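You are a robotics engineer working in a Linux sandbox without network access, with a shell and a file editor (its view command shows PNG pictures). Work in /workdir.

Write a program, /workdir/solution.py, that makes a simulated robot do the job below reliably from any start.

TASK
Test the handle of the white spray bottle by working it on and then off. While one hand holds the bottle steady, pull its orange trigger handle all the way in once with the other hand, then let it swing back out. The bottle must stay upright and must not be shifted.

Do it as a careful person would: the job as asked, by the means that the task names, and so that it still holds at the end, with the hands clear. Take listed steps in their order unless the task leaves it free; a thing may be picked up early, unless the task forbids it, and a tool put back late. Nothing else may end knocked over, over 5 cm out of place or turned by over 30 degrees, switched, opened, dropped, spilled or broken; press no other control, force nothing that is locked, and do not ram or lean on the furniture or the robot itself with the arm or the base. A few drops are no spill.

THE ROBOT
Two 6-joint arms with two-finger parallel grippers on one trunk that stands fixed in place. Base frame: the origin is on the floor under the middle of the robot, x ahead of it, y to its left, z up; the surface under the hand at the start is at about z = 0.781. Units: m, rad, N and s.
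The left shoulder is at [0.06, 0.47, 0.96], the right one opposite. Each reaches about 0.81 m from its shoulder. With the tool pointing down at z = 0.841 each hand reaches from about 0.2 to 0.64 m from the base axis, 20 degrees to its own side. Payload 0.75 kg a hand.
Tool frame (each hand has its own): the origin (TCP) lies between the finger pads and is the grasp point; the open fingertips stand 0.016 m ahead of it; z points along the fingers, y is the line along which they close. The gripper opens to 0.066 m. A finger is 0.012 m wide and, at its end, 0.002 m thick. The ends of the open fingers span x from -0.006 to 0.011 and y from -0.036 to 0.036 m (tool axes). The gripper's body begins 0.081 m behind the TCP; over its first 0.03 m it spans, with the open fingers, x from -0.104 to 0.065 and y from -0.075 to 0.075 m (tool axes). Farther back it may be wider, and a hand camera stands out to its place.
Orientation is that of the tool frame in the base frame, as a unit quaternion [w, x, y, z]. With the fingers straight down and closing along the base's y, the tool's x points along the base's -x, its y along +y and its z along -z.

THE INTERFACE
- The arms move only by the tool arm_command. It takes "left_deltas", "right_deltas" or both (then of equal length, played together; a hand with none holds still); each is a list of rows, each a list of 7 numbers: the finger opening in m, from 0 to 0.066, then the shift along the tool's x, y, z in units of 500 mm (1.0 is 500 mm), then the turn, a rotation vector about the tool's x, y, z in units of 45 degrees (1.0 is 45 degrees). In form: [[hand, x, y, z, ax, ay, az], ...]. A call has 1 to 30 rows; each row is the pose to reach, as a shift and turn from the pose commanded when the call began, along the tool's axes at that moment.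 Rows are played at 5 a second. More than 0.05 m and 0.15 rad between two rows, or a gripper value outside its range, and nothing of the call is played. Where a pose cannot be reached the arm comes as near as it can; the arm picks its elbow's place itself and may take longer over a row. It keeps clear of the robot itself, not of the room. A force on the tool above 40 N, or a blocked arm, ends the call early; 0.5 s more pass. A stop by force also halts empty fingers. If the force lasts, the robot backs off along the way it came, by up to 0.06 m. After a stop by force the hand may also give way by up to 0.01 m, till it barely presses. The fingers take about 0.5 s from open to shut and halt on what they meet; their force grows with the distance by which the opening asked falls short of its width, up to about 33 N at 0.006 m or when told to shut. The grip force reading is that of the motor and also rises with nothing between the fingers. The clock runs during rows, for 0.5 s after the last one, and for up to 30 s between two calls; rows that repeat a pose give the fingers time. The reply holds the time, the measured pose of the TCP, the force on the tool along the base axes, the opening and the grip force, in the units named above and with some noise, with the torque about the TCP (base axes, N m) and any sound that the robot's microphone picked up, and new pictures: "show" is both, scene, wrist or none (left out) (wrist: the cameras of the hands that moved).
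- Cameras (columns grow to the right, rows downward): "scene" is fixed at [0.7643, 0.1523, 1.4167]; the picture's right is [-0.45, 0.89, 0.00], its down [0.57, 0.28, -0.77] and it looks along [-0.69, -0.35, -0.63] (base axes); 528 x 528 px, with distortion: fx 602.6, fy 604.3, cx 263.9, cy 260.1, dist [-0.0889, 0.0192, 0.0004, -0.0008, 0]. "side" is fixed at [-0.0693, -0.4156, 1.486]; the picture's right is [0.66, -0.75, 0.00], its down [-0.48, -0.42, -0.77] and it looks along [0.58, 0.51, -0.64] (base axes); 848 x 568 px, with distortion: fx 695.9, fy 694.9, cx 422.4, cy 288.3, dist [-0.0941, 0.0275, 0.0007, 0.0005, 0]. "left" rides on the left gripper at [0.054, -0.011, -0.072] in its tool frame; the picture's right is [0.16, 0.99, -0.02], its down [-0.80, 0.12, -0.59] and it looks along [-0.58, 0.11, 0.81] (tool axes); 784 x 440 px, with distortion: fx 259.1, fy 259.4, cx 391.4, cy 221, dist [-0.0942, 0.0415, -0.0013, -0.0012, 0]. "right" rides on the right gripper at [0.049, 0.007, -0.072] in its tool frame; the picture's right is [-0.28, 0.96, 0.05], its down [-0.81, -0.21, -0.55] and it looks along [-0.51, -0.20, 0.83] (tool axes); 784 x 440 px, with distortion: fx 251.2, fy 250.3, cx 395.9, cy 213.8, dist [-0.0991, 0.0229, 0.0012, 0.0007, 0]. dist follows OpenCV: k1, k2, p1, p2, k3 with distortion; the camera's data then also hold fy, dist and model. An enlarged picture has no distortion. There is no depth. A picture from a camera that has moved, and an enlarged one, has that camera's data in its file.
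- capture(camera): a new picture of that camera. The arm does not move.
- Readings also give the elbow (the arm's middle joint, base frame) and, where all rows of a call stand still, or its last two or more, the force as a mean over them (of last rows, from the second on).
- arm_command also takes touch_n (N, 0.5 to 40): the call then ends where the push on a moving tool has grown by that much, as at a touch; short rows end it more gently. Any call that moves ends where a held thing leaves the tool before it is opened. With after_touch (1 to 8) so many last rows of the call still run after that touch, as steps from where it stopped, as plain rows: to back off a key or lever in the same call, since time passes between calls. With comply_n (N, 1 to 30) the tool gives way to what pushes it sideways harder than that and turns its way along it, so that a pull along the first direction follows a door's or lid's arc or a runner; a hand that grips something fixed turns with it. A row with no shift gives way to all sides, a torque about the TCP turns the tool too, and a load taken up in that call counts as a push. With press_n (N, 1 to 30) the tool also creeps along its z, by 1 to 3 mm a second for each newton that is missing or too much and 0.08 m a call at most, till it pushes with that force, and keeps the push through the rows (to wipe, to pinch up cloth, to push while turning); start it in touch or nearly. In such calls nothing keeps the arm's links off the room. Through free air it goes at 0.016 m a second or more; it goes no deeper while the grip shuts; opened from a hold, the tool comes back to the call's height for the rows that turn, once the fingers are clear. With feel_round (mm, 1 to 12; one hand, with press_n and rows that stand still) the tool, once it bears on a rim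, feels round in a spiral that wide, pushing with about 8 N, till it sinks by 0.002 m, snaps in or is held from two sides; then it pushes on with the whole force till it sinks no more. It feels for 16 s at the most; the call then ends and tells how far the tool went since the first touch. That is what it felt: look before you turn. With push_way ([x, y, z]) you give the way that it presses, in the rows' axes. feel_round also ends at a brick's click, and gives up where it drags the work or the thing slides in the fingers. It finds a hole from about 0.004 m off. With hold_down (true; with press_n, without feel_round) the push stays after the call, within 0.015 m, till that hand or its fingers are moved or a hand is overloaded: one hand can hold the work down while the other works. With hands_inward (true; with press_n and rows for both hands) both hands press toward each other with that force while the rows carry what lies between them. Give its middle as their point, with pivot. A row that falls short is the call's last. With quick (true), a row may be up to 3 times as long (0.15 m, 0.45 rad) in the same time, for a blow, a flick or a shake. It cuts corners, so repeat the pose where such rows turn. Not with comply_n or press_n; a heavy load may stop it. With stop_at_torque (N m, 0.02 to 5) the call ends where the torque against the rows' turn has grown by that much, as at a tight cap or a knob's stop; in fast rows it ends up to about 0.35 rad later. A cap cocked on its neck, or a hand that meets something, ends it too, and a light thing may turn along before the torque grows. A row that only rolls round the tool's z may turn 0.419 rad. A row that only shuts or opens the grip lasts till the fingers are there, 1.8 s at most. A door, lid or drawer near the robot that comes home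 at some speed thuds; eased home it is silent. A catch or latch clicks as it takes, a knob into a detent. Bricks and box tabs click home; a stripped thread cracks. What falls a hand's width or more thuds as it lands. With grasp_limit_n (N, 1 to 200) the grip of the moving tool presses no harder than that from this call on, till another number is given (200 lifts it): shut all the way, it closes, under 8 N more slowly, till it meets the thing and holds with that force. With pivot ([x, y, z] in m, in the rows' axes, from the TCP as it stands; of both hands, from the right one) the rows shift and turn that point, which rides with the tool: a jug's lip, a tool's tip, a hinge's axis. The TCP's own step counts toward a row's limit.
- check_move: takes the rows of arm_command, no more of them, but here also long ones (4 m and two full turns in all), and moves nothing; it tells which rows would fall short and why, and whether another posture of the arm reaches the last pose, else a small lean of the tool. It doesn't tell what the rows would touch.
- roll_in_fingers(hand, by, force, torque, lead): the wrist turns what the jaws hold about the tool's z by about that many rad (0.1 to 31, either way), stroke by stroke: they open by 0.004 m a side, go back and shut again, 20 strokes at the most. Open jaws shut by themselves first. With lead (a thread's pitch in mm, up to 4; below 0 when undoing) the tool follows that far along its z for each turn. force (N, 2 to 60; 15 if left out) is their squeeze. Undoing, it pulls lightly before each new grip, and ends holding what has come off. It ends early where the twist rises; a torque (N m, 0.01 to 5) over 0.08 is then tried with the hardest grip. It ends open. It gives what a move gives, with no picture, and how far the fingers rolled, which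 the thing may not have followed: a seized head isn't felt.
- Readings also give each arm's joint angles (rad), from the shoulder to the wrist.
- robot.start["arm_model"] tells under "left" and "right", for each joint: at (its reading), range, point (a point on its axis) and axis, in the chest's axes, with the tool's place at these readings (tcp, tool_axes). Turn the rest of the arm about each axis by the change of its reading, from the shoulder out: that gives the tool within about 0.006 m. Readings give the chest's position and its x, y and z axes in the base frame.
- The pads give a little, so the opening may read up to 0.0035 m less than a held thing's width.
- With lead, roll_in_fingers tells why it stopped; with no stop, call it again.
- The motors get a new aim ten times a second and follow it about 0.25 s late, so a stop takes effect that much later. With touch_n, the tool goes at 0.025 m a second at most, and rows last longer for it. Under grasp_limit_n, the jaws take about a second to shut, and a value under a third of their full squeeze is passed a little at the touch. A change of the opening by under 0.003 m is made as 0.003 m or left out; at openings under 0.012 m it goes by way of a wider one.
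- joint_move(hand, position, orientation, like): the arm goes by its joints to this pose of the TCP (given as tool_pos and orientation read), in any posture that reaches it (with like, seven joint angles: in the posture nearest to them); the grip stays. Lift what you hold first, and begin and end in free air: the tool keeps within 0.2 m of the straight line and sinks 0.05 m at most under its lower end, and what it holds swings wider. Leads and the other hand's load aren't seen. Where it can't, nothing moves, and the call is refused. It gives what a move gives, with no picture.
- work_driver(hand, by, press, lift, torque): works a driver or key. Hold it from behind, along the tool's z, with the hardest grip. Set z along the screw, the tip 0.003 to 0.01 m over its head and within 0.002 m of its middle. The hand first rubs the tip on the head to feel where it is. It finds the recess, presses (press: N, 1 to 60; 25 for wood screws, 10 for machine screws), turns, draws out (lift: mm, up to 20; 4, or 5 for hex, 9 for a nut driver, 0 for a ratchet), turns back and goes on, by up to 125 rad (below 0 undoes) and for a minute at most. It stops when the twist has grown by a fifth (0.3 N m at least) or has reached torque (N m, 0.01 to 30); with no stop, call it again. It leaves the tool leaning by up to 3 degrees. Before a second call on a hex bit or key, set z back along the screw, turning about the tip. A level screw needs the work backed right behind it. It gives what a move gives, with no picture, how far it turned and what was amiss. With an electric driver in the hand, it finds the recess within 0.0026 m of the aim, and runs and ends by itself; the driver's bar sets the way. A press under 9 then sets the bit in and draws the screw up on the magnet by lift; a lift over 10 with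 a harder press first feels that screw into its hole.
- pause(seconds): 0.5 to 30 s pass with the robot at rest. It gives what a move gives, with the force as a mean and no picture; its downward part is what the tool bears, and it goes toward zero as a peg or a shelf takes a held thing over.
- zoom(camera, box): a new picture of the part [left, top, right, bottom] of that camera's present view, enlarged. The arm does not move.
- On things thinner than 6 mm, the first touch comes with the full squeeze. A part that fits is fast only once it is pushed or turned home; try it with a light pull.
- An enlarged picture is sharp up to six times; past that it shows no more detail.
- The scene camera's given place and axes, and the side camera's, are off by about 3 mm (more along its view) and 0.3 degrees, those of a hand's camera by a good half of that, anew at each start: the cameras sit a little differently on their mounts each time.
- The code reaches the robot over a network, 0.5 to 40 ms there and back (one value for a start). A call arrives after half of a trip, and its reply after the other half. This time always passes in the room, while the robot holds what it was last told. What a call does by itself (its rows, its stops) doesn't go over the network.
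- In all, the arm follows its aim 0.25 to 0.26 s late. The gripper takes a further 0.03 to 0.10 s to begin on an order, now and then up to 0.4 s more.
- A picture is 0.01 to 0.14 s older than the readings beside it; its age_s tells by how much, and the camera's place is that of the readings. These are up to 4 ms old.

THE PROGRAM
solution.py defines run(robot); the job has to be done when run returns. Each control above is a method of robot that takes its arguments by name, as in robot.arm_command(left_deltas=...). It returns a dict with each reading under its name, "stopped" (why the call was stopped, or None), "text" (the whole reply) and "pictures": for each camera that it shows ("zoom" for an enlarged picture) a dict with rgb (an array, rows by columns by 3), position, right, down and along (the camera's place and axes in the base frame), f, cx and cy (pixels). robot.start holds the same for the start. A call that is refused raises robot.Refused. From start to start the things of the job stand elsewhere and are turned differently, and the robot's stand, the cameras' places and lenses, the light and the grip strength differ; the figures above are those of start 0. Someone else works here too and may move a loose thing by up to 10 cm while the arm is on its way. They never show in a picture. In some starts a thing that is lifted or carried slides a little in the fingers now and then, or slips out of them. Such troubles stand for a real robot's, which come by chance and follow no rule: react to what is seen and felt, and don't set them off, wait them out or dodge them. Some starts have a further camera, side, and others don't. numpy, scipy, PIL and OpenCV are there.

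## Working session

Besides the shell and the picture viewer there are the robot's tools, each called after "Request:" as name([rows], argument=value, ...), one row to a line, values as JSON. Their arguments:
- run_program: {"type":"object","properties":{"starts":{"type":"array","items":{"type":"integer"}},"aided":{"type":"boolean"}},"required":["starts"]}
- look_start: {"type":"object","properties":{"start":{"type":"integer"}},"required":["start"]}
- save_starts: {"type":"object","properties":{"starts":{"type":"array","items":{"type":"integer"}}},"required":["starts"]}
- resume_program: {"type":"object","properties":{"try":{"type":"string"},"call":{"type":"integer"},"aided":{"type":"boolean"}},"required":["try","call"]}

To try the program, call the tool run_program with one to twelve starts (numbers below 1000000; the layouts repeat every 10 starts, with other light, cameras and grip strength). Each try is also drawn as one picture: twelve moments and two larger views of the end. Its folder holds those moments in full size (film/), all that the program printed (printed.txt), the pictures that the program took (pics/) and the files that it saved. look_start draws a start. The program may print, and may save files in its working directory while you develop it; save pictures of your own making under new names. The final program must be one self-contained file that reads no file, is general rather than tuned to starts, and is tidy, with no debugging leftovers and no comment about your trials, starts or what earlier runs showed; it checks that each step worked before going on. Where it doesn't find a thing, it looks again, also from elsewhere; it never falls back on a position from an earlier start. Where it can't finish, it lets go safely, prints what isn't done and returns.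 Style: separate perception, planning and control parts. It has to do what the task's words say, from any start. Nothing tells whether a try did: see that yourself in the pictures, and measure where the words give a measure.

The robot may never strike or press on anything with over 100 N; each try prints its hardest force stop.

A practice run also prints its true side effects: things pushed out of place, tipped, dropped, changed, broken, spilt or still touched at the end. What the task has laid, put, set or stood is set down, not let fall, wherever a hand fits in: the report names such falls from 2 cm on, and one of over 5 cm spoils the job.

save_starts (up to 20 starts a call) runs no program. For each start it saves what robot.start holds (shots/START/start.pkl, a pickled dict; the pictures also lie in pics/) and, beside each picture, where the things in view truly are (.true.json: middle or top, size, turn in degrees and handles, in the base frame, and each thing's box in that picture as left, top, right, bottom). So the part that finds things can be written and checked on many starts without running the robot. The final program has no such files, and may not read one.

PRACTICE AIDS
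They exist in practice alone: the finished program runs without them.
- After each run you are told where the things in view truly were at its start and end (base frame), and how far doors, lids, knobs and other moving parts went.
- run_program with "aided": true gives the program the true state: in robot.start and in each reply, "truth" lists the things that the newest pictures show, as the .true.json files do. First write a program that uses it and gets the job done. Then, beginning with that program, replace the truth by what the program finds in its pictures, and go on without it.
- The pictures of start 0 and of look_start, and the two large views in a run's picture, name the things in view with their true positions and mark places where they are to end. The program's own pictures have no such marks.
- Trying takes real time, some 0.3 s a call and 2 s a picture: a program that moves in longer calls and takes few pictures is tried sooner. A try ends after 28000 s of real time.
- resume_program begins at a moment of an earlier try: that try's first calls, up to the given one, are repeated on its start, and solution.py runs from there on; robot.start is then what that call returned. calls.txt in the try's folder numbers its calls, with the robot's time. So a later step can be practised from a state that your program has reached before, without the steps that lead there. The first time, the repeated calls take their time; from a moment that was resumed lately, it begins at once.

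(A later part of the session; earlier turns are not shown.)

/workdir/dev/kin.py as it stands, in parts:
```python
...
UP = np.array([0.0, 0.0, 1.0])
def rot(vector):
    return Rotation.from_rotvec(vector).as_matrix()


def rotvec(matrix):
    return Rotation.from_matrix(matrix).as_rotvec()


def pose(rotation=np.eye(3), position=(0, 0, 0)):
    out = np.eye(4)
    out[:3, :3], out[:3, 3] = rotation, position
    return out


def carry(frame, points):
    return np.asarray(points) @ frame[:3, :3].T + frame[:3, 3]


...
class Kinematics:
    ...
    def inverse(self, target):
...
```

Request:
run_program(starts=[4,8], aided=true)

```text
start 4: the program ran to its end; ended at 90 s after 102 calls; force stops 0; side effects: none; picture: runs/004_start4/film.png
truly, at the start (base frame, m): craft cleaner bottle middle [0.549, 0.005, 0.885], turned -150.0 degrees; craft cleaner bottle trigger middle [0.575, 0.02, 0.953], turned to -0.0 degrees (shut 0.0, open 20.0)
truly, at the end (base frame, m): craft cleaner bottle middle [0.549, 0.005, 0.885], turned -150.0 degrees; craft cleaner bottle trigger middle [0.575, 0.02, 0.953], turned to -0.0 degrees (shut 0.0, open 20.0); banding wheel plate middle [0.694, 0.123, 0.813], turned to 0.0 degrees (shut 0.0, open 360.0); banding wheel middle [0.694, 0.123, 0.789], turned -127.0 degrees; bunny figurine middle [0.746, -0.226, 0.803], turned 91.0 degrees; craft dryer middle [0.775, 0.291, 0.801], turned -134.0 degrees; lower palette sheet middle [0.784, -0.263, 0.773], its own corners [[0.659, -0.13, 0.775], [0.677, -0.394, 0.773], [0.901, -0.391, 0.773], [0.888, -0.111, 0.779]], 100% lying open; upper palette sheet middle [0.787, -0.27, 0.774], its own corners [[0.658, -0.136, 0.775], [0.695, -0.418, 0.779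], [0.908, -0.405, 0.778], [0.887, -0.113, 0.779]], 100% lying open; bunny figurine middle [0.806, -0.284, 0.803], turned 92.0 degrees
truly, parts that move: craft cleaner bottle trigger turns from 0 (shut) to 20 (open) degrees: -0 at the start, -0 to -0 on the way, -0 at the end; banding wheel plate turns from 0 (shut) to 360 (open) degrees: 0 at the start, 0 to 0 on the way, 0 at the end; craft dryer switch slides from 0 (shut) to 12 (open) mm: 0 at the start, 0 to 0 on the way, 0 at the end

start 8: the program ran to its end; ended at 90 s after 102 calls; force stops 0; side effects: none; picture: runs/004_start8/film.png
truly, at the start (base frame, m): craft cleaner bottle middle [0.493, -0.018, 0.883], turned 57.0 degrees; craft cleaner bottle trigger middle [0.476, -0.044, 0.951], turned to -0.0 degrees (shut 0.0, open 20.0)
truly, at the end (base frame, m): craft cleaner bottle middle [0.493, -0.018, 0.883], turned 57.0 degrees; craft cleaner bottle trigger middle [0.476, -0.044, 0.951], turned to -0.0 degrees (shut 0.0, open 20.0); bunny figurine middle [0.767, -0.198, 0.801], turned 91.0 degrees; banding wheel plate middle [0.756, 0.183, 0.811], turned to 0.0 degrees (shut 0.0, open 360.0); banding wheel middle [0.756, 0.183, 0.788], turned -135.0 degrees; lower palette sheet middle [0.805, -0.234, 0.771], its own corners [[0.68, -0.101, 0.774], [0.698, -0.366, 0.772], [0.922, -0.363, 0.771], [0.909, -0.083, 0.777]], 100% lying open; upper palette sheet middle [0.808, -0.241, 0.772], its own corners [[0.679, -0.107, 0.773], [0.716, -0.39, 0.777], [0.929, -0.376, 0.776], [0.908, -0.085, 0.778]], 100% lying open; bunny figurine middle [0.827, -0.256, 0.801], turned 92.0 degrees
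truly, parts that move: craft cleaner bottle trigger turns from 0 (shut) to 20 (open) degrees: -0 at the start, -0 to -0 on the way, -0 at the end; banding wheel plate turns from 0 (shut) to 360 (open) degrees: 0 at the start, 0 to 0 on the way, 0 at the end
```

```bash
cd /workdir; cat > dev/t2.py <<'E'
import pickle,sys; sys.path.insert(0,'dev')
from kin import *
np.set_printoptions(precision=0,suppress=True,linewidth=200)
def rd(r,side): return pose(Rotation.from_quat(r[side+'_orientation'],scalar_first=True).as_matrix(),r[side+'_tool_pos'])
for i in (4,8):
    b,data,tr,s=pickle.load(open(f'runs/004_start{i}/out.pkl','rb'))
    K={a:Kinematics(s,a) for a in('left','right')}
    J={}
    for a,tag,T,r in tr[2:]:
        qc=K[a].inverse(T);q=np.array(r[a+'_joint angles']);q2=K[a].inverse(rd(r,a))
        if tag[0]=='j' and tag!='jm': J.setdefault(int(tag[1]),[]).append((qc,q))
        else: print(a,tag,r['time'],(qc-q)*1e3,(q2-q)*1e3,q*100)
    for j,v in J.items():
        v=np.array(v);print(j,'cmd',(v[:,0,j]-v[-1,0,j])*1e3,'\n  lag',(v[:,0,j]-v[:,1,j])*1e3, 'all end',(v[-1,0]-v[-1,1])*1e3)
E
python3 dev/t2.py
```

```text
left jm 5.5 [-3. -3.  0. -3. -6. -7. 10.] [ 1. -0.  0.  0.  3.  4. -3.] [  48.    9.    0.  182. -136.  -56.  121.]
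left jm 6.9 [ 2. -5.  0.  1.  4. -3.  0.] [-0.  0.  0. -1. -4.  1.  3.] [ 48.  40.   0. 200. -82. -80.  52.]
left still 7.6 [ 2. -7.  0.  1. -1. -1.  2.] [-0.  1.  0.  0. -0. -1. -1.] [ 48.  40.   0. 200. -81. -80.  52.]
right jm 10.9 [ 2. -3.  0. -1. -4. -9.  2.] [-1.  1.  0.  0. -2. -0.  4.] [ 100.    5.    0.  181.  159.  -45. -145.]
right jm 12.7 [ -4.  -5.   0.   5. -13.  -7.   8.] [-1. -0.  0. -1.  2.  2. -2.] [100.  54.   0. 202.  66. -80. -36.]
right still 13.4 [ -4.  -5.   0.   3. -10.  -7.   4.] [-2.  1.  0. -1. -4. -2.  2.] [100.  54.   0. 202.  66. -80. -36.]
right fw 14.5 [ -7.  -5.   0. -14. -13.   3.  -1.] [-0.  1.  0. -2. -1. -2. -0.] [ 97.  61.   0. 193.  64. -77. -36.]
left fw 15.6 [  4.  -1.   0. -19.   8.   3.  -0.] [-0. -1.  0.  1.  1.  1.  1.] [ 56.  54.   0. 180. -79. -72.  55.]
left wait 20.2 [  4.  -2.   0. -15.   8.   2.  -2.] [ 1.  2.  0. -1.  2.  1. -2.] [ 56.  54.   0. 180. -79. -72.  55.]
left wait 24.7 [  4.  -2.   0. -15.   8.   2.  -2.] [ 1.  2.  0. -1.  2.  1. -2.] [ 56.  54.   0. 180. -79. -72.  55.]
0 cmd [  4.   8.  12.  16.  20.  12.   8.   4.   0.  -4. -12. -20. -12.  -4.   0.] 
  lag [ 3.  4.  4.  3.  3. -3. -2. -2. -4. -3. -3. -2.  4.  2.  2.] all end [ 2. -6.  0. -6.  1. -5. -2.]
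1 cmd [  5.  10.  15.  20.  25.  15.  10.   5.   0.  -5. -15. -25. -15.  -5.   0.] 
  lag [ -6.  -6.  -7.  -3.  -7. -20. -25. -30. -35. -40. -42. -41. -31. -21. -16.] all end [  1. -16.   0.  -6.  -6.  -2.   5.]
3 cmd [  8.  16.  24.  32.  40.  24.  16.   8.   0.  -8. -24. -40. -24.  -8.   0.] 
  lag [  1.   3.   6.   4.   5.  -6.  -9. -10.  -9. -12. -14. -13.   3.   2.  -0.] all end [  1. -16.   0.  -0.  -1.  -4.   2.]
4 cmd [ 12.  24.  36.  48.  60.  36.  24.  12.   0. -12. -36. -60. -36. -12.   0.] 
  lag [ -1.   8.   9.  13.  12.  -5.  -6.  -3.  -4.  -7.  -5. -10.   0.  -4.  -9.] all end [ -1. -16.   0.  -7.  -9.  -2.  12.]
5 cmd [ 12.  24.  36.  48.  60.  36.  24.  12.   0. -12. -36. -60. -36. -12.   0.] 
  lag [  7.   6.   6.   4.   4. -13.  -8.  -9.  -4.  -5. -10. -13.   6.   4.  -2.] all end [  1. -16.   0.  -7.  -1.  -2.   2.]
6 cmd [ 12.  24.  36.  48.  60.  36.  24.  12.   0. -12. -36. -60. -36. -12.   0.] 
  lag [  5.   5.   5.   6.   2.  -4.  -9. -12.  -9.  -2.  -1. -13.  -3.   9.   3.] all end [ -1. -16.   0.  -6.   5.  -5.   3.]
left jm 5.7 [ 2. -1.  0.  0.  0. -3. -5.] [-1. -1.  0.  1.  4.  1. -2.] [ 113.    1.    0.  192.  133.  -56. -117.]
left jm 7.1 [ -3.   0.   0.   2. -10. -13.   6.] [-2. -1.  0. -0. -2. -0.  2.] [112.  34.   0. 211.  77. -82. -47.]
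left still 7.8 [ -3.  -1.   0.   2.  -7. -11.   4.] [-2. -2.  0.  1. -2.  3.  0.] [112.  34.   0. 211.  77. -82. -47.]
right jm 11.0 [ -6. -32.   0.  -2.  -9. -14.   6.] [ 0.  1.  0. -1.  1.  2. -2.] [  62.   -8.    0.  200. -148.  -36.  137.]
right jm 12.9 [  2.  -0.   0.   3.  15.  -9. -10.] [-0. -1.  0. -1. -0.  1. -0.] [ 62.  45.   0. 222. -49. -87.  22.]
right still 13.6 [ 2. -0.  0.  3. 13. -7. -8.] [-1. -1.  0. -1. -3.  2.  2.] [ 62.  45.   0. 222. -49. -87.  22.]
right fw 14.7 [  8.  -4.   0. -13.  15.   3.  -1.] [ 1. -0.  0.  1.  2. -1. -1.] [ 64.  52.   0. 213. -47. -84.  22.]
left fw 15.8 [ -5.  -3.   0. -11. -10.  -4.   1.] [-2. -1.  0.  1. -4.  0.  2.] [105.  48.   0. 191.  72. -74. -48.]
left wait 20.4 [-3. -8.  0. -7. -7. -6.  1.] [ 0.  0.  0.  1. -4. -2.  3.] [105.  49.   0. 190.  72. -74. -48.]
left wait 24.9 [-3. -8.  0. -7. -7. -6.  1.] [ 0.  0.  0.  1. -4. -2.  3.] [105.  49.   0. 190.  72. -74. -48.]
0 cmd [  4.   8.  12.  16.  20.  12.   8.   4.   0.  -4. -12. -20. -12.  -4.   0.] 
  lag [ 1.  3.  2.  2.  3. -3. -4. -6. -7. -4. -5. -6.  1.  0.  2.] all end [  2.  -9.   0.  -7. -12.  -4.   6.]
1 cmd [  5.  10.  15.  20.  25.  15.  10.   5.   0.  -5. -15. -25. -15.  -5.   0.] 
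  lag [ -8.  -6.  -5.  -5.  -5. -15. -20. -25. -30. -35. -45. -45. -35. -25. -20.] all end [  0. -20.   0.  -7.   4.  -2.  -1.]
3 cmd [  8.  16.  24.  32.  40.  24.  16.   8.   0.  -8. -24. -40. -24.  -8.   0.] 
  lag [  1.   3.   3.   4.   1. -13. -11. -10.  -9. -10. -12. -13.   3.   2.   5.] all end [  0. -20.   0.   5.   5.  -6.  -4.]
4 cmd [ 12.  24.  36.  48.  60.  36.  24.  12.   0. -12. -36. -60. -36. -12.   0.] 
  lag [  9.  -6. -13.   1.   1.  -0.  -2. -12.  -0.  -3.  -6.  -9.  -3.   4.   7.] all end [  0. -20.   0.   1.   7.  -2.  -1.]
5 cmd [ 12.  24.  36.  48.  60.  36.  24.  12.   0. -12. -36. -60. -36. -12.   0.] 
  lag [  1.   6.  -1.   5.   7.  -7. -12.  -4.  -8.  -8. -16. -15.   5.   6.   1.] all end [  0. -20.   0.  -0.  -3.   1.   4.]
6 cmd [ 12.  24.  36.  48.  60.  36.  24.  12.   0. -12. -36. -60. -36. -12.   0.] 
  lag [  6.  11.   4.   4.   7. -10.  -1.  -6.   3.   3. -11.   2.   9.  10.   4.] all end [  0. -20.   0.  -0.   2.  -6.   4.]
```

```bash
cd /workdir; cat > dev/per.py <<'E'
import cv2
from scipy.spatial import ConvexHull

NONE, WHITE, GREEN, ORANGE = range(4)

SHAPE = {
    "collar": [[160, 16.8], [177.5, 16.8]],
    "stem": [[177.5, 11], [189.5, 11]],
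    "neck": [[138, 14], [160, 14]],
    "body": [[0, 36, 21, 2.6], [7, 42, 26, 2.6], [80, 42, 26, 2.6], [92, 40, 24, 2.6], [138, 14, 14, 2]],
    "nozzle": [[45, 203.3, 7.7], [56.7, 203.3, 7.7], [56.7, 218.7, 7.7], [45, 218.7, 7.7]],
    "head": [[45, 222, 11], [45, 201, 11], [12, 190, 11], [-14, 189, 11], [-30, 213, 11], [-18, 219, 11]],
    "tail": [[-14, 189, 11], [-35, 177, 11], [-42, 181, 11], [-35, 205, 11], [-30, 213, 11]],
    "trigger_top": [[31, 196.5, 6.5], [39, 199, 6.5], [46.5, 173, 6.5], [40, 173, 6.5]],
    "trigger_end": [[46.5, 173, 6.5], [40, 173, 6.5], [39.5, 152, 6.5], [43.5, 152, 6.5]],
    "labels": [[35, 9, 68], [33, 9, 57]],
}
PIVOT = np.array([0.033, 0.0, 0.203])


def ring(height, a, b, power, angles):
    c, s = np.cos(angles), np.sin(angles)
    return np.column_stack([a * np.sign(c) * abs(c) ** (2 / power), b * np.sign(s) * abs(s) ** (2 / power),
                            np.full(len(c), float(height))])


def shape_points(shape, swing=0.0):
    around = np.linspace(0, 2 * np.pi, 32, endpoint=False)
    parts = {"body": np.vstack([ring(*row, around) for row in shape["body"]])}
    for name in ("collar", "stem", "neck"):
        parts[name] = np.vstack([ring(z, r, r, 2, around) for z, r in shape[name]])
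    for name in ("nozzle", "head", "tail", "trigger_top", "trigger_end"):
        parts[name] = np.array([[x, side * half, z] for x, z, half in shape[name] for side in (1, -1)], float)
    _, a, b, power = shape["body"][1]
    for name, side, (half, low, high) in zip(("front_label", "back_label"), (1, -1), shape["labels"]):
        x = np.linspace(-half, half, 13)
        y = side * b * (1 - abs(x / a) ** power) ** (1 / power)
        parts[name] = np.vstack([np.column_stack([x, y, x * 0 + low]), np.column_stack([x, y, x * 0 + high])[::-1]])[::side]
    parts = {name: points / 1000 for name, points in parts.items()}
    for name in ("trigger_top", "trigger_end"):
        parts[name] = (parts[name] - PIVOT) @ rot([0, swing, 0]).T + PIVOT
    return parts


class BottleModel:
    def __init__(self, scale=1.0, swing=0.0, shape=SHAPE):
        self.parts = {name: points * scale for name, points in shape_points(shape, swing).items()}
        self.names = list(self.parts)
        self.colour = np.array([GREEN if "label" in name else WHITE if name in ("body", "neck", "head", "tail")
                                else ORANGE for name in self.names] + [NONE])
        self.planes = {name: np.unique(ConvexHull(points).equations.round(7), axis=0)
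                       for name, points in self.parts.items() if "label" not in name}

    def first_hit(self, eye, points):
        rays = points - eye
        nearest, part = np.full(len(rays), np.inf), np.full(len(rays), -1)
        for name, planes in self.planes.items():
            slope = rays @ planes[:, :3].T + 1e-12
            where = -(planes[:, :3] @ eye + planes[:, 3]) / slope
            enter = np.where(slope < 0, where, -np.inf).max(axis=1)
            leave = np.where(slope > 0, where, np.inf).min(axis=1)
            hit = (enter < leave) & (enter < nearest)
            nearest[hit], part[hit] = enter[hit], self.names.index(name)
        return part, nearest

    def outline(self, eye, margin=0.0012, spacing=0.0015):
        view = np.array([0, 0, 0.12]) - eye
        view /= np.linalg.norm(view)
        across = np.cross(view, UP)
        flat = np.array([across, np.cross(view, across)])
        rows = []
        for index, (name, corners) in enumerate(self.parts.items()):
            order = np.arange(len(corners))
            if name in self.planes:
                order = ConvexHull((corners - eye) @ flat.T / ((corners - eye) @ view)[:, None]).vertices
            sides = corners[np.roll(order, -1)] - corners[order]
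            lengths = np.linalg.norm(sides, axis=1)
            ends = np.cumsum(lengths)
            along = np.arange(spacing / 2, ends[-1], spacing * (1 if self.colour[index] == ORANGE else 2))
            k = np.searchsorted(ends, along)
            share = 1 - (ends[k] - along) / lengths[k]
            rows.append(np.column_stack([corners[order[k]] + share[:, None] * sides[k], sides[k], k * 0 + index,
                                         order[k], np.roll(order, -1)[k], share]))
        rows = np.vstack(rows)
        points, part = rows[:, :3], rows[:, 6].astype(int)
        outward = np.cross(rows[:, 3:6], points - eye)
        outward /= np.linalg.norm(outward, axis=1)[:, None]
        inner, _ = self.first_hit(eye, points - margin * outward)
        outer, _ = self.first_hit(eye, points + margin * outward)
        _, depth = self.first_hit(eye, points - 0.0001 * outward)
        seen = (depth - 1) * np.linalg.norm(points - eye, axis=1) > np.where(self.colour[part] == GREEN, -0.001, -0.006)
        own, other = self.colour[part], self.colour[outer]
        keep = seen & (own != other) & np.where(own == GREEN, (inner == 0) & (outer == 0), inner == part)
        outward[other > own] *= -1
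        part = np.where(other > own, outer, part)
        self.topology = rows[keep, 6:]
        return points[keep], outward[keep], part[keep]


def camera_frame(picture):
    axes = np.column_stack([picture["right"], picture["down"], picture["along"]])
    return pose(Rotation.from_matrix(axes).as_matrix(), picture["position"])


class View:
    def __init__(self, picture, on_hand=False):
        self.frame = camera_frame(picture)
        self.focal = np.array([picture["f"], picture.get("fy", picture["f"])])
        self.centre = np.array([picture["cx"], picture["cy"]])
        self.dist = picture.get("dist", np.zeros(5))
        rgb = cv2.GaussianBlur(np.asarray(picture["rgb"], np.float32), (0, 0), 0.8)
        top, low = rgb.max(axis=2), rgb.min(axis=2)
        pale = (low > 0.55 * top) & (top > 60)
        if pale.sum() > 500:
            cast = np.median(rgb[pale], axis=0)
            rgb = rgb * (cast.mean() / cast)
        r, g, b = np.moveaxis(rgb, 2, 0)
        hue = (g - b) / np.maximum(r - b, 1)
        orange = ramp((r - b) / (r + 10), 0.45, 0.72) * ramp(hue, 0.1, 0.2) * ramp(hue, 0.85, 0.72) * ramp(r - b, 15, 35)
        green = ramp((g - np.maximum(r, b)) / (g + 15), 0.06, 0.22)
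        dark = ramp(top, 75, 55) * (1 - np.maximum(orange, green)) * on_hand
        self.layers = np.dstack([rgb, green, orange, dark]).astype(np.float32)
        self.size = np.array(top.shape[::-1])

    def project(self, points):
        local = (points - self.frame[:3, 3]) @ self.frame[:3, :3]
        x, y = (local[:, :2] / np.maximum(local[:, 2:], 1e-3)).T
        k1, k2, p1, p2, k3 = self.dist
        r2 = x * x + y * y
        radial = 1 + r2 * (k1 + r2 * (k2 + r2 * k3))
        bent = np.column_stack([x * radial + 2 * p1 * x * y + p2 * (r2 + 2 * x * x),
                                y * radial + p1 * (r2 + 2 * y * y) + 2 * p2 * x * y])
        return bent * self.focal + self.centre

    def ray(self, pixel):
        matrix = np.array([[self.focal[0], 0, self.centre[0]], [0, self.focal[1], self.centre[1]], [0, 0, 1]])
        flat = cv2.undistortPoints(np.array([[pixel]], float), matrix, np.array(self.dist, float)).ravel()
        return self.frame[:3, :3] @ np.r_[flat, 1] / np.linalg.norm(np.r_[flat, 1])

    def edges(self, model, place, **options):
        points, outward, part = model.outline(carry(np.linalg.inv(place), self.frame[:3, 3]), **options)
        pixels = self.project(carry(place, points))
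        normal = self.project(carry(place, points + 0.001 * outward)) - pixels
        inside = np.all((pixels > 3) & (pixels < self.size - 4), axis=1)
        return points[inside], pixels[inside], normal[inside], part[inside]

    def sample(self, pixels):
        grid = pixels.astype(np.float32)
        return np.dstack([cv2.remap(self.layers[..., k:k + 3], grid, None, cv2.INTER_LINEAR,
                                    borderMode=cv2.BORDER_REPLICATE) for k in (0, 3)])


def ramp(value, zero, one):
    return np.clip((value - zero) / (one - zero), 0, 1)


def best_shift(view, model, place, radius):
    """Slides the outline over the picture; gives the best score and the turn about the camera that leads there."""
    _, pixels, normal, part = view.edges(model, place, margin=0.0025, spacing=0.003)
    colour = model.colour[part]
    if np.sum(colour == ORANGE) < 8:
        return -np.inf, place
    use = colour > WHITE
    pixels, normal, colour = pixels[use], normal[use], colour[use]
    step = max(1.0, 1.5 * np.median(np.linalg.norm(normal, axis=1)))
    line = np.arange(-radius, radius + step / 2, step)
    shifts = np.stack(np.meshgrid(line, line), axis=-1).reshape(-1, 1, 2)
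    inner, outer = (view.sample(pixels + k * normal + shifts) for k in (-2.2, 2.8))
    contrast = np.where(colour == ORANGE, inner[..., 4] - outer[..., 4] - 0.3, 0.5 * (inner[..., 3] - outer[..., 3]))
    score = (contrast + 0.3 * inner[..., 5] * (colour == ORANGE)).sum(axis=1)
    middle = pixels[colour == ORANGE].mean(axis=0)
    turn = rot(np.cross(view.ray(middle), view.ray(middle + shifts[score.argmax(), 0])))
    eye = view.frame[:3, 3]
    return score.max(), pose(turn, eye - turn @ eye) @ place


def match_edges(view, pixels, normal, colour, radius):
    """Looks along each normal for the edge of that colour; gives its offset in pixels and its weight."""
    offsets = np.arange(-radius - 3, radius + 3.25, 0.5)
    strip = view.sample(pixels[:, None] + offsets[:, None] * normal[:, None])
    share = np.where((colour == ORANGE)[:, None], strip[..., 4], strip[..., 3])
    step = share[:, :-12] - share[:, 12:]
    step = np.maximum(step, share[:, 3:-9] - share[:, 9:-3])
    slope = np.linalg.norm(strip[:, 2:, :3] - strip[:, :-2, :3], axis=2)
    left, mid, right = slope[:, 4:-6], slope[:, 5:-5], slope[:, 6:-4]
    offsets = offsets[6:-6]
    clear = np.maximum(strip[:, :-12, 5], strip[:, 12:, 5]) < 0.5
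    pale = strip[:, :-12, 3:5].max(axis=2) < 0.2
    quality = np.where((colour == WHITE)[:, None], 0.5 * ramp(mid, 3, 12) * pale,
                       ramp(step, 0.25, 0.7) * np.sqrt(mid / (mid * (step > 0.25)).max(axis=1, keepdims=True).clip(1)))
    quality = quality * clear * (mid >= left) * (mid > right)
    k = (quality * (1 - 0.6 * abs(offsets) / radius)).argmax(axis=1)
    i = np.arange(len(k))
    bend = np.minimum(left[i, k] - 2 * mid[i, k] + right[i, k], -1e-6)
    return offsets[k] + np.clip(0.25 * (left[i, k] - right[i, k]) / bend, -0.5, 0.5), quality[i, k]


def fit_outline(view, model, place, prior, about, sigma):
    """Refines the bottle's pose on a picture's edges, held near a prior that may shift and turn about a point."""
    def moved(x):
        turn = rot(x[3:])
        return pose(turn, about + x[:3] - turn @ about) @ prior

    change = place @ np.linalg.inv(prior)
    x = np.r_[carry(change, about) - about, rotvec(change[:3, :3])]
    for reach_mm in (7, 7, 5, 4, 3, 2, 1.5, 1.5):
        points, pixels, normal, part = view.edges(model, moved(x))
        if len(points) < 20:
            return None
        per_mm = np.linalg.norm(normal, axis=1)
        normal, colour = normal / per_mm[:, None], model.colour[part]
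        radius = max(2.0, np.round(reach_mm * np.median(per_mm)))
        offset, weight = match_edges(view, pixels, normal, colour, radius)
        weight = weight * ((colour > WHITE) | (reach_mm <= 3))
        slopes = np.column_stack([((view.project(carry(moved(x + 1e-5 * e), points)) - pixels) * normal).sum(axis=1) / 1e-5
                                  for e in np.eye(6)])
        noise = np.maximum(0.5, 0.3 * per_mm)
        step = np.zeros(6)
        for soft in np.geomspace(radius, max(radius / 4, 0.7), 5):
            w = weight / (1 + ((offset - slopes @ step) / soft) ** 2) ** 2 / (3 * noise) ** 2
            info = slopes.T @ (slopes * w[:, None]) + np.diag(sigma ** -2.0)
            step = np.linalg.solve(info, slopes.T @ (w * offset) - x / sigma ** 2)
        x = x + step
    good = (weight > 0.2) & (abs(offset - slopes @ step) < 2.5 * noise)
    return dict(place=moved(x), x=x, sd=np.sqrt(np.diag(np.linalg.inv(info))), good=good, part=part, colour=colour, pixels=pixels + normal * (slopes @ step)[:, None],
                found=pixels + normal * offset[:, None], weight=weight)
E
cat > dev/cal.py <<'E'
import pickle,sys,time,copy,json
exec(open('dev/kin.py').read());exec(open('dev/per.py').read())
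from scipy.optimize import least_squares
np.set_printoptions(precision=1,suppress=True,linewidth=200)
def true_place(b):
    psi=np.radians(b['yaw']+180); n=np.array([np.cos(psi),np.sin(psi),0])
    return pose(rot([0,0,psi]),np.array([*b['centre'][:2],b['foot_top_z'][0]])-0.007*n)
def draw(pic,f,size=480):
    px=f['pixels'];c=(px.min(0)+px.max(0))/2;s=size/(1.12*(px.max(0)-px.min(0)).max())
    M=np.array([[s,0,size/2-s*c[0]],[0,s,size/2-s*c[1]]]);im=cv2.warpAffine(pic['rgb'],M,(size,size),flags=cv2.INTER_CUBIC)
    for p,g in zip(px,f['good']): cv2.circle(im,tuple(np.round(M@np.r_[p,1]).astype(int)),1,(0,0,255) if g else (255,0,0),-1)
    return im
def sheet(ims,n=4,name='pics/m.png'):
    ims=list(ims)
    while len(ims)%n: ims.append(ims[0]*0)
    cv2.imwrite(name,np.vstack([np.hstack(ims[k:k+n]) for k in range(0,len(ims),n)])[...,::-1])
if __name__=='__main__':
    V=[]
    for i in (9,7,1,4):
        o=pickle.load(open(f'runs/002_start{i}/out.pkl','rb'))
        for cam in('scene','side'):
            for nm in('all','head'):
                if (i,cam)!=(1,'scene'): V.append((o['z'][cam,nm],true_place(o['truth'][0]),None))
    for run,ks in (('003_start5',(1,5,3,6)),('003_start6',(1,5,3,7)),('004_start4',(0,1,2,3)),('004_start8',(0,1,2,3))):
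        d=pickle.load(open(f'runs/{run}/out.pkl','rb'))
        for k in ks:
            a,_,r=d[1][k][:3];V.append((r['pictures'][a],true_place(d[0]),np.array(r[a+'_tool_pos'])))
    views=[View(p,t is not None) for p,_,t in V]
    shape=copy.deepcopy(SHAPE);keys=list(shape)
    flat=lambda s:np.concatenate([np.ravel(s[k]) for k in keys]).astype(float)
    def unflat(v):
        o={};i=0
        for k in keys:
            a=np.array(SHAPE[k]);o[k]=v[i:i+a.size].reshape(a.shape).copy();i+=a.size
        o['collar'][1,1]=o['collar'][0,1];o['stem'][1,1]=o['stem'][0,1];o['stem'][0,0]=o['collar'][1,0];o['neck'][1,0]=o['collar'][0,0];o['neck'][1,1]=o['neck'][0,1]
        o['body'][2,1:]=o['body'][1,1:];o['body'][:4,3]=o['body'][1,3];o['body'][4]=[*o['neck'][0],o['neck'][0,1],2];o['body'][0,0]=0
        for k in('nozzle','head','trigger_top'):o[k][:,2]=o[k][0,2]
        n=o['nozzle'];n[3,0]=n[0,0];n[2,0]=n[1,0];n[1,1]=n[0,1];n[3,1]=n[2,1]
        o['tail'][:,2]=o['head'][0,2];o['tail'][0]=o['head'][3];o['tail'][4]=o['head'][4];o['trigger_end'][:,2]=o['trigger_top'][0,2];o['trigger_end'][:2]=o['trigger_top'][2:]
        return o
    v0=flat(shape);v=v0.copy();ns=len(v)
    model=BottleModel()
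    places=[best_shift(w,model,P,30 if t is None else 50)[1] for w,(_,P,t) in zip(views,V)]
    for it in range(5):
        model=BottleModel(shape=unflat(v));F=[];D=[];t0=time.time()
        for k,(w,(p,P,t)) in enumerate(zip(views,V)):
            ab,sg=(P[:3,3]+[0,0,.15],np.r_[[.005]*3,[.007]*3]) if t is None else (t,np.r_[[.008]*3,[.06]*3])
            f=fit_outline(w,model,places[k],P,ab,sg);places[k]=f['place'];F.append(f)
            pts,outw,part=model.outline(carry(np.linalg.inv(f['place']),w.frame[:3,3]));top=model.topology
            px=w.project(carry(f['place'],pts));n=w.project(carry(f['place'],pts+.001*outw))-px;pm=np.linalg.norm(n,axis=1);n/=pm[:,None]
            off,wt=match_edges(w,px,n,model.colour[part],np.round(max(2,(3 if it<2 else 1.5)*np.median(pm))));wt=wt*np.all((px>3)&(px<w.size-4),axis=1)
            def PT(vv):
                ps=list(shape_points(unflat(vv)).values());st=np.r_[0,np.cumsum([len(q) for q in ps])];A=np.vstack(ps);b=st[top[:,0].astype(int)]
                return A[b+top[:,1].astype(int)]*(1-top[:,3:])+A[b+top[:,2].astype(int)]*top[:,3:]
            Js=np.column_stack([((w.project(carry(f['place'],PT(v+.01*e)))-px)*n).sum(1)/.01 for e in np.eye(ns)])
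            def mvd(x):R=rot(x[3:]);return pose(R,ab+x[:3]-R@ab)@P
            Jp=np.column_stack([((w.project(carry(mvd(f['x']+1e-5*e),pts))-px)*n).sum(1)/1e-5 for e in np.eye(6)])
            D.append((Js,Jp,off,wt,np.maximum(.5,.3*pm),f['x'],sg))
        N=ns+6*len(D);st=np.zeros(N)
        for soft in (6,4,3,2):
            H=np.zeros((N,N));g=np.zeros(N);H[:ns,:ns]=np.eye(ns)/9;g[:ns]=-(v-v0)/9
            for k,(Js,Jp,off,wt,no,x,sg) in enumerate(D):
                ix=np.r_[:ns,ns+6*k:ns+6*k+6];J=np.hstack([Js,Jp]);w=wt/(1+((off-J@st[ix])/no/soft)**2)**2/(2*no)**2
                H[np.ix_(ix,ix)]+=J.T@(J*w[:,None]);g[ix]+=J.T@(w*off);H[ix[ns:],ix[ns:]]+=sg**-2.;g[ix[ns:]]-=x/sg**2
            st=np.linalg.solve(H,g)
        v=v+st[:ns];print(it,time.time()-t0,np.mean([f['good'].mean() for f in F]))
    for k,a in unflat(v).items(): print(f'    "{k}": {np.round(a,1).tolist()},')
    for f in F: print(f['x'][:3]*1e3,np.degrees(f['x'][3:]),'sd',f['sd'][:3]*1e3,np.degrees(f['sd'][3:]),*[f"{f['good'][f['colour']==c].sum()}/{(f['colour']==c).sum()}" for c in(1,2,3)])
    sheet([draw(V[k][0],F[k]) for k in (0,1,3,5,8,10,15,17,19,21,24,29)])
E
python3 dev/cal.py
```

```text
0 4.552393913269043 0.6749685798833074
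1 4.615901470184326 0.7657249307728259
2 4.648427486419678 0.8188773485544781
3 4.465685606002808 0.8405268321104009
4 4.524912595748901 0.8422397362904491
    "collar": [[160.0, 16.4], [177.7, 16.4]],
    "stem": [[177.7, 11.0], [190.1, 11.0]],
    "neck": [[134.6, 13.6], [160.0, 13.6]],
    "body": [[0.0, 37.5, 23.7, 2.7], [4.6, 41.3, 26.0, 2.7], [75.2, 41.3, 26.0, 2.7], [91.6, 34.7, 21.5, 2.7], [134.6, 13.6, 13.6, 2.0]],
    "nozzle": [[44.7, 203.7, 7.4], [57.4, 203.7, 7.4], [57.4, 218.5, 7.4], [44.7, 218.5, 7.4]],
    "head": [[43.4, 221.2, 10.8], [44.2, 200.7, 10.8], [12.6, 190.7, 10.8], [-15.6, 188.7, 10.8], [-31.1, 210.5, 10.8], [-23.3, 217.7, 10.8]],
    "tail": [[-15.6, 188.7, 10.8], [-33.4, 177.1, 10.8], [-39.6, 181.2, 10.8], [-33.1, 205.1, 10.8], [-31.1, 210.5, 10.8]],
    "trigger_top": [[31.4, 196.1, 6.4], [39.6, 199.2, 6.4], [46.5, 171.6, 6.4], [39.6, 173.8, 6.4]],
    "trigger_end": [[46.5, 171.6, 6.4], [39.6, 173.8, 6.4], [38.6, 152.4, 6.4], [43.5, 153.0, 6.4]],
    "labels": [[38.7, 7.9, 70.3], [35.9, 10.8, 60.9]],
[ 1.  -2.7  0.7] [ 0.   0.4 -0. ] sd [0.7 0.8 0.4] [0.2 0.2 0.3] 158/209 67/71 222/227
[ 1.2 -2.8  0.5] [-0.1  0.2  0.2] sd [1.  1.1 0.5] [0.2 0.3 0.3] 95/98 0/0 220/227
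[-0.6  3.3  5.4] [0.2 0.2 0.1] sd [0.7 0.4 0.3] [0.1 0.2 0.2] 177/208 64/67 172/174
[0.3 3.8 5.5] [ 0.1  0.  -0. ] sd [1.5 0.9 0.5] [0.2 0.3 0.3] 94/96 0/0 168/174
[-3.1  2.5  3.8] [ 0.2 -0.   0.2] sd [0.7 0.7 0.5] [0.1 0.1 0.2] 179/203 61/65 215/219
[-2.7  2.1  3.9] [0.2 0.  0.3] sd [1.  1.  0.6] [0.2 0.3 0.3] 97/97 0/0 218/219
[ 4.8 -1.8  1. ] [-0.  -0.2  0.1] sd [0.7 0.9 0.4] [0.2 0.1 0.2] 161/192 54/79 134/143
[ 4.2 -1.1  1.2] [ 0.1 -0.1  0.1] sd [1.4 1.9 0.7] [0.2 0.2 0.2] 88/91 0/0 133/143
[-2.5 -1.2 -0.3] [ 0.1 -0.   0. ] sd [0.8 0.8 0.7] [0.1 0.1 0.2] 188/205 58/62 216/217
[-2.4 -0.9 -0.3] [ 0.1 -0.1 -0.1] sd [1.1 1.1 0.8] [0.2 0.3 0.3] 96/98 0/0 216/217
[-6.5  2.8 -2.2] [ 0.   0.2 -0.3] sd [0.4 0.9 0.7] [0.2 0.1 0.3] 182/210 81/84 187/198
[-6.   2.2 -1.9] [-0.1  0.2 -0.2] sd [0.5 1.1 0.8] [0.3 0.2 0.3] 93/109 0/0 185/199
[-1.7  0.6  5.5] [-0.  -0.1 -0.3] sd [0.5 1.1 0.9] [0.2 0.1 0.2] 172/200 54/61 178/180
[-1.7  1.   5.6] [ 0.1 -0.  -0.3] sd [0.7 1.5 1.1] [0.3 0.1 0.2] 103/106 0/0 179/180
[ 12.1  17.9 -11.1] [0.1 3.2 5.9] sd [1.  0.7 1.5] [0.1 0.7 0.4] 68/141 39/43 135/196
[11.4 22.3 -9.7] [-0.   3.9  3.1] sd [0.9 0.4 0.6] [0.1 0.5 0.3] 87/136 40/44 142/198
[-12.7   2.8   2.4] [ 0.  -2.6  5.9] sd [2.7 0.9 2.3] [0.9 0.3 1.1] 108/125 2/3 186/242
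[-17.7   4.1   4.1] [-0.2 -2.6  3.9] sd [1.4 0.6 1.3] [0.7 0.3 0.8] 104/131 7/8 164/237
[ 8.9 10.   5.5] [0.4 0.2 4.7] sd [1.2 1.  1.2] [0.4 0.4 0.7] 115/162 50/60 56/99
[ 9.9 12.1  6.2] [0.5 0.7 4.2] sd [0.8 0.6 0.5] [0.3 0.3 0.7] 109/160 50/59 63/95
[ 9.  -3.  -4.3] [ 0.9  3.5 -2.2] sd [1.5 2.4 2.2] [0.6 0.7 1.1] 110/128 0/0 215/237
[ 9.1 -4.2 -3.3] [ 1.   3.5 -2.4] sd [0.6 0.7 0.7] [0.4 0.5 0.7] 104/122 0/0 195/234
[-8.1 -6.3  4.5] [ 1.7 -1.8 -1.2] sd [2.2 1.4 1.9] [0.7 0.4 1.1] 91/150 39/41 200/240
[-10.1  13.1   0.5] [-1.9 -0.4  5.4] sd [1.3 1.1 1.6] [0.4 0.7 0.6] 86/121 24/26 78/100
[-10.9  14.1   0.2] [-2.  -0.3  5.1] sd [1.1 1.  1. ] [0.4 0.6 0.5] 91/131 30/30 71/97
[-7.9 -7.   5.9] [ 3.  -1.3 -0.8] sd [1.1 0.7 1. ] [0.6 0.3 0.9] 83/142 24/25 182/233
[-5.9 -0.9  2.6] [ 1.1 -1.2 -1.6] sd [1.6 2.1 2.2] [0.5 0.9 1.1] 101/126 0/0 223/238
[ 3.6 -3.6  3.6] [ 3.3  4.1 -3.6] sd [0.6 0.5 1.2] [0.4 0.3 0.4] 108/175 46/57 155/182
[ 3.9 -4.1  3.8] [ 3.1  4.2 -3.5] sd [0.5 0.5 0.7] [0.3 0.2 0.3] 107/171 50/59 152/179
[-5.1 -0.4  3. ] [ 1.5 -0.9 -2.6] sd [0.7 1.  1. ] [0.4 0.7 0.8] 96/121 0/0 177/242
```

View /workdir/pics/m.png

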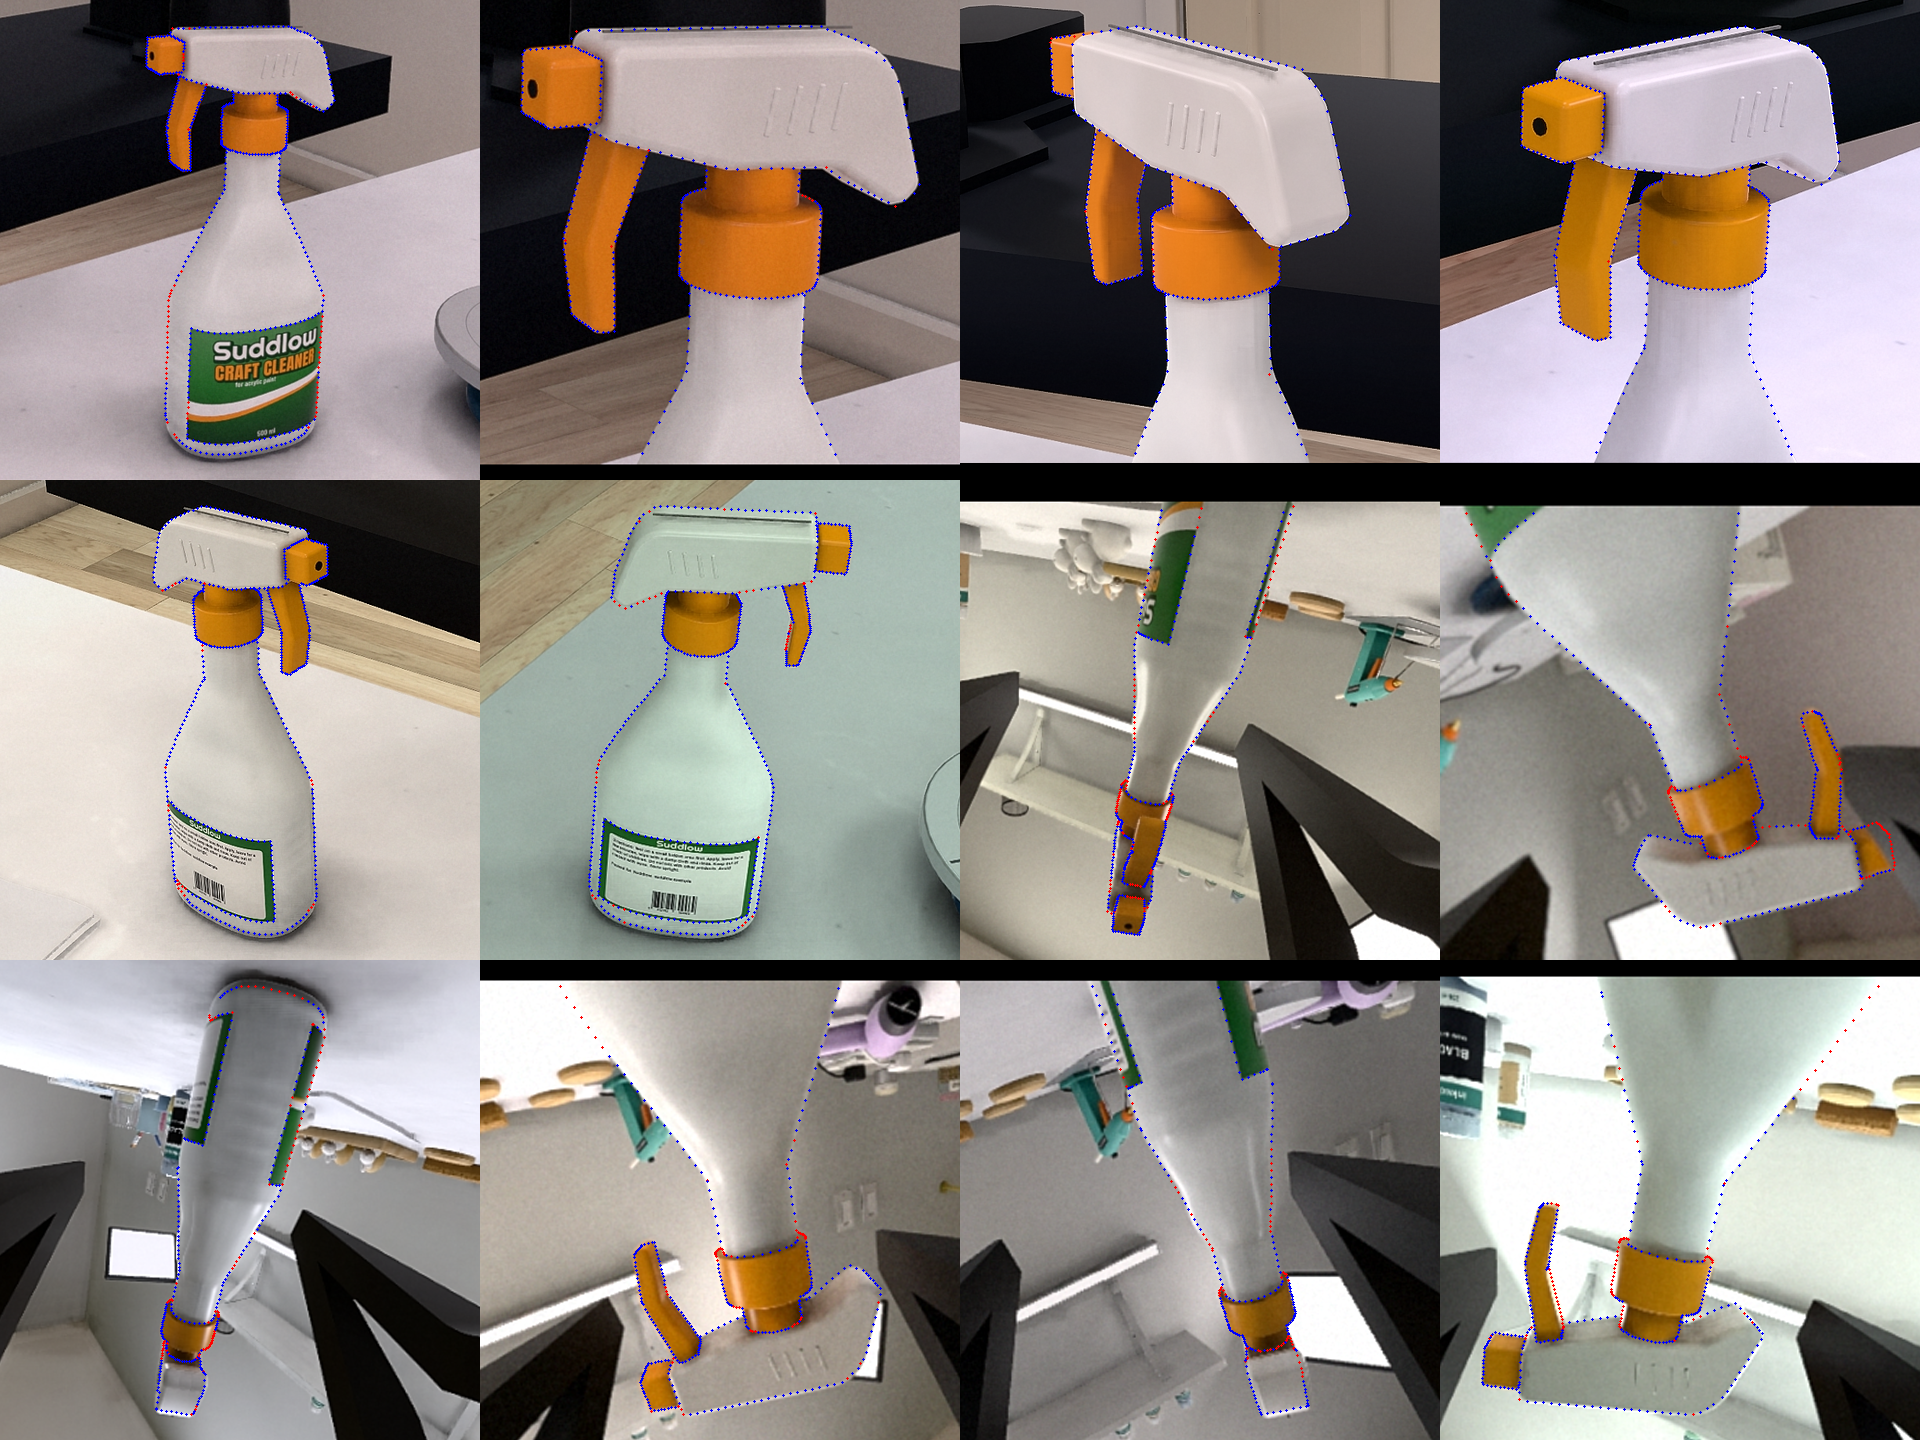

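```bash
cd /workdir; python3 - <<'E'
import re
s=open('dev/per.py').read()
new='''SHAPE = {
    "collar": [[160.0, 16.4], [177.7, 16.4]],
    "stem": [[177.7, 11.0], [190.1, 11.0]],
    "neck": [[134.6, 13.6], [160.0, 13.6]],
    "body": [[0.0, 37.5, 23.7, 2.7], [4.6, 41.3, 26.0, 2.7], [75.2, 41.3, 26.0, 2.7], [91.6, 36.7, 22.8, 2.7], [134.6, 13.6, 13.6, 2.0]],
    "nozzle": [[44.7, 203.7, 7.4], [57.4, 203.7, 7.4], [57.4, 218.5, 7.4], [44.7, 218.5, 7.4]],
    "head": [[43.4, 221.2, 10.8], [44.2, 200.7, 10.8], [12.6, 190.7, 10.8], [-15.6, 188.7, 10.8], [-31.1, 210.5, 10.8], [-23.3, 217.7, 10.8]],
    "tail": [[-15.6, 188.7, 10.8], [-33.4, 177.1, 10.8], [-39.6, 181.2, 10.8], [-33.1, 205.1, 10.8], [-31.1, 210.5, 10.8]],
    "trigger_top": [[31.4, 196.1, 6.4], [39.6, 199.2, 6.4], [46.5, 171.6, 6.4], [39.6, 173.8, 6.4]],
    "trigger_end": [[46.5, 171.6, 6.4], [39.6, 173.8, 6.4], [38.6, 152.4, 6.4], [43.5, 153.0, 6.4]],
    "labels": [[38.7, 7.9, 70.3], [35.9, 10.8, 60.9]],
}
'''
open('dev/per.py','w').write(re.sub(r'SHAPE = \{.*?\n\}\n',new,s,flags=re.S))
E
cat > dev/fing.py <<'E'
__name__='x';exec(open('dev/cal.py').read())
def rd(r,side): return pose(Rotation.from_quat(r[side+'_orientation'],scalar_first=True).as_matrix(),r[side+'_tool_pos'])
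V=[]
for i in range(20):
    s=pickle.load(open(f'shots/{i}/start.pkl','rb'))
    for a in('left','right'):
        w=View(s['pictures'][a],True);w.frame=np.linalg.inv(rd(s,a))@w.frame;V.append((w,s['pictures'][a]))
C=np.array([w.frame[:3,3] for w,_ in V])*1e3;print(C.min(0),C.max(0));A=np.array([w.frame[:3,2] for w,_ in V]);print(A.min(0)*100,A.max(0)*100,[ (min(w.focal[0] for w,_ in V),max(w.focal[0] for w,_ in V))])
v0=np.array([[-12,36,-15],[-1.5,33.5,16],[7.5,33.5,16],[7.5,35,16],[18,46,-15]],float).ravel();v=v0.copy()
def pts(v):
    P=v.reshape(5,3)/1e3;o=[];t=[]
    for sg in(1,-1):
        Q=P*[1,sg,1]
        for a,b,n in((0,1,14),(1,2,5),(3,4,14)):
            u=np.linspace(.1,.9,n)[:,None];o.append(Q[a]*(1-u)+Q[b]*u);t.append(np.tile((Q[b]-Q[a])*sg,(n,1)))
    return np.vstack(o),np.vstack(t)
X=np.zeros((len(V),3))
for R in (25,25,15,10,6,4):
    D=[];F=[]
    for (w,p),x in zip(V,X):
        P,T=pts(v);px=w.project(P+x);t=w.project(P+x+.01*T)-px;n=np.column_stack([t[:,1],-t[:,0]]);n/=np.linalg.norm(n,axis=1)[:,None]
        o=np.arange(-R,R+.1,.5);g=w.sample(px[:,None]+o[:,None]*n[:,None])[...,:3].mean(2);d=g[:,2:]-g[:,:-2];k=d.argmax(1)
        D.append((px+n*o[1:-1][k][:,None],n,d.max(1)>8));F.append(dict(pixels=px,good=abs(o[1:-1][k])<1.1))
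    def res(z):
        P,_=pts(z[:15]);return np.concatenate([((w.project(P+x/1e3)-q)*n).sum(1)*ok for (w,_),x,(q,n,ok) in zip(V,z[15:].reshape(-1,3),D)]+[(z[:15]-v0)/np.tile([3,3,.3],5),z[15:]/1.5])
    z=least_squares(res,np.r_[v,X.ravel()*1e3],loss='soft_l1',f_scale=max(1.5,R/8),max_nfev=15).x;v=z[:15];X=z[15:].reshape(-1,3)/1e3
    print(R,np.median(abs(res(z))))
print(v.reshape(5,3));print(X.std(0)*1e3,abs(X).max(0)*1e3,X.mean(0)*1e3)
sheet([draw(V[k][1],F[k],400) for k in (0,5,11,18)])
E
python3 dev/fing.py
```

```text
[ 45.9 -19.3 -77.1] [ 57.5  17.6 -70.6]
[-65.3 -22.4  74.8] [-49.8  23.   84.9] [(np.float64(211.4), np.float64(372.2))]
25 0.2804476772042035
25 0.22785234773832752
15 0.1448227788936719
10 0.07295055022702297
6 0.05479654871194156
4 0.042998563778361656
[[-12.2  36.4 -15. ]
 [ -0.9  33.3  16. ]
 [  7.5  33.3  16. ]
 [  8.6  36.3  16. ]
 [ 14.9  49.6 -15. ]]
[1.5 0.9 1.9] [3.5 1.8 3.7] [-0.  -0.2 -0. ]
```

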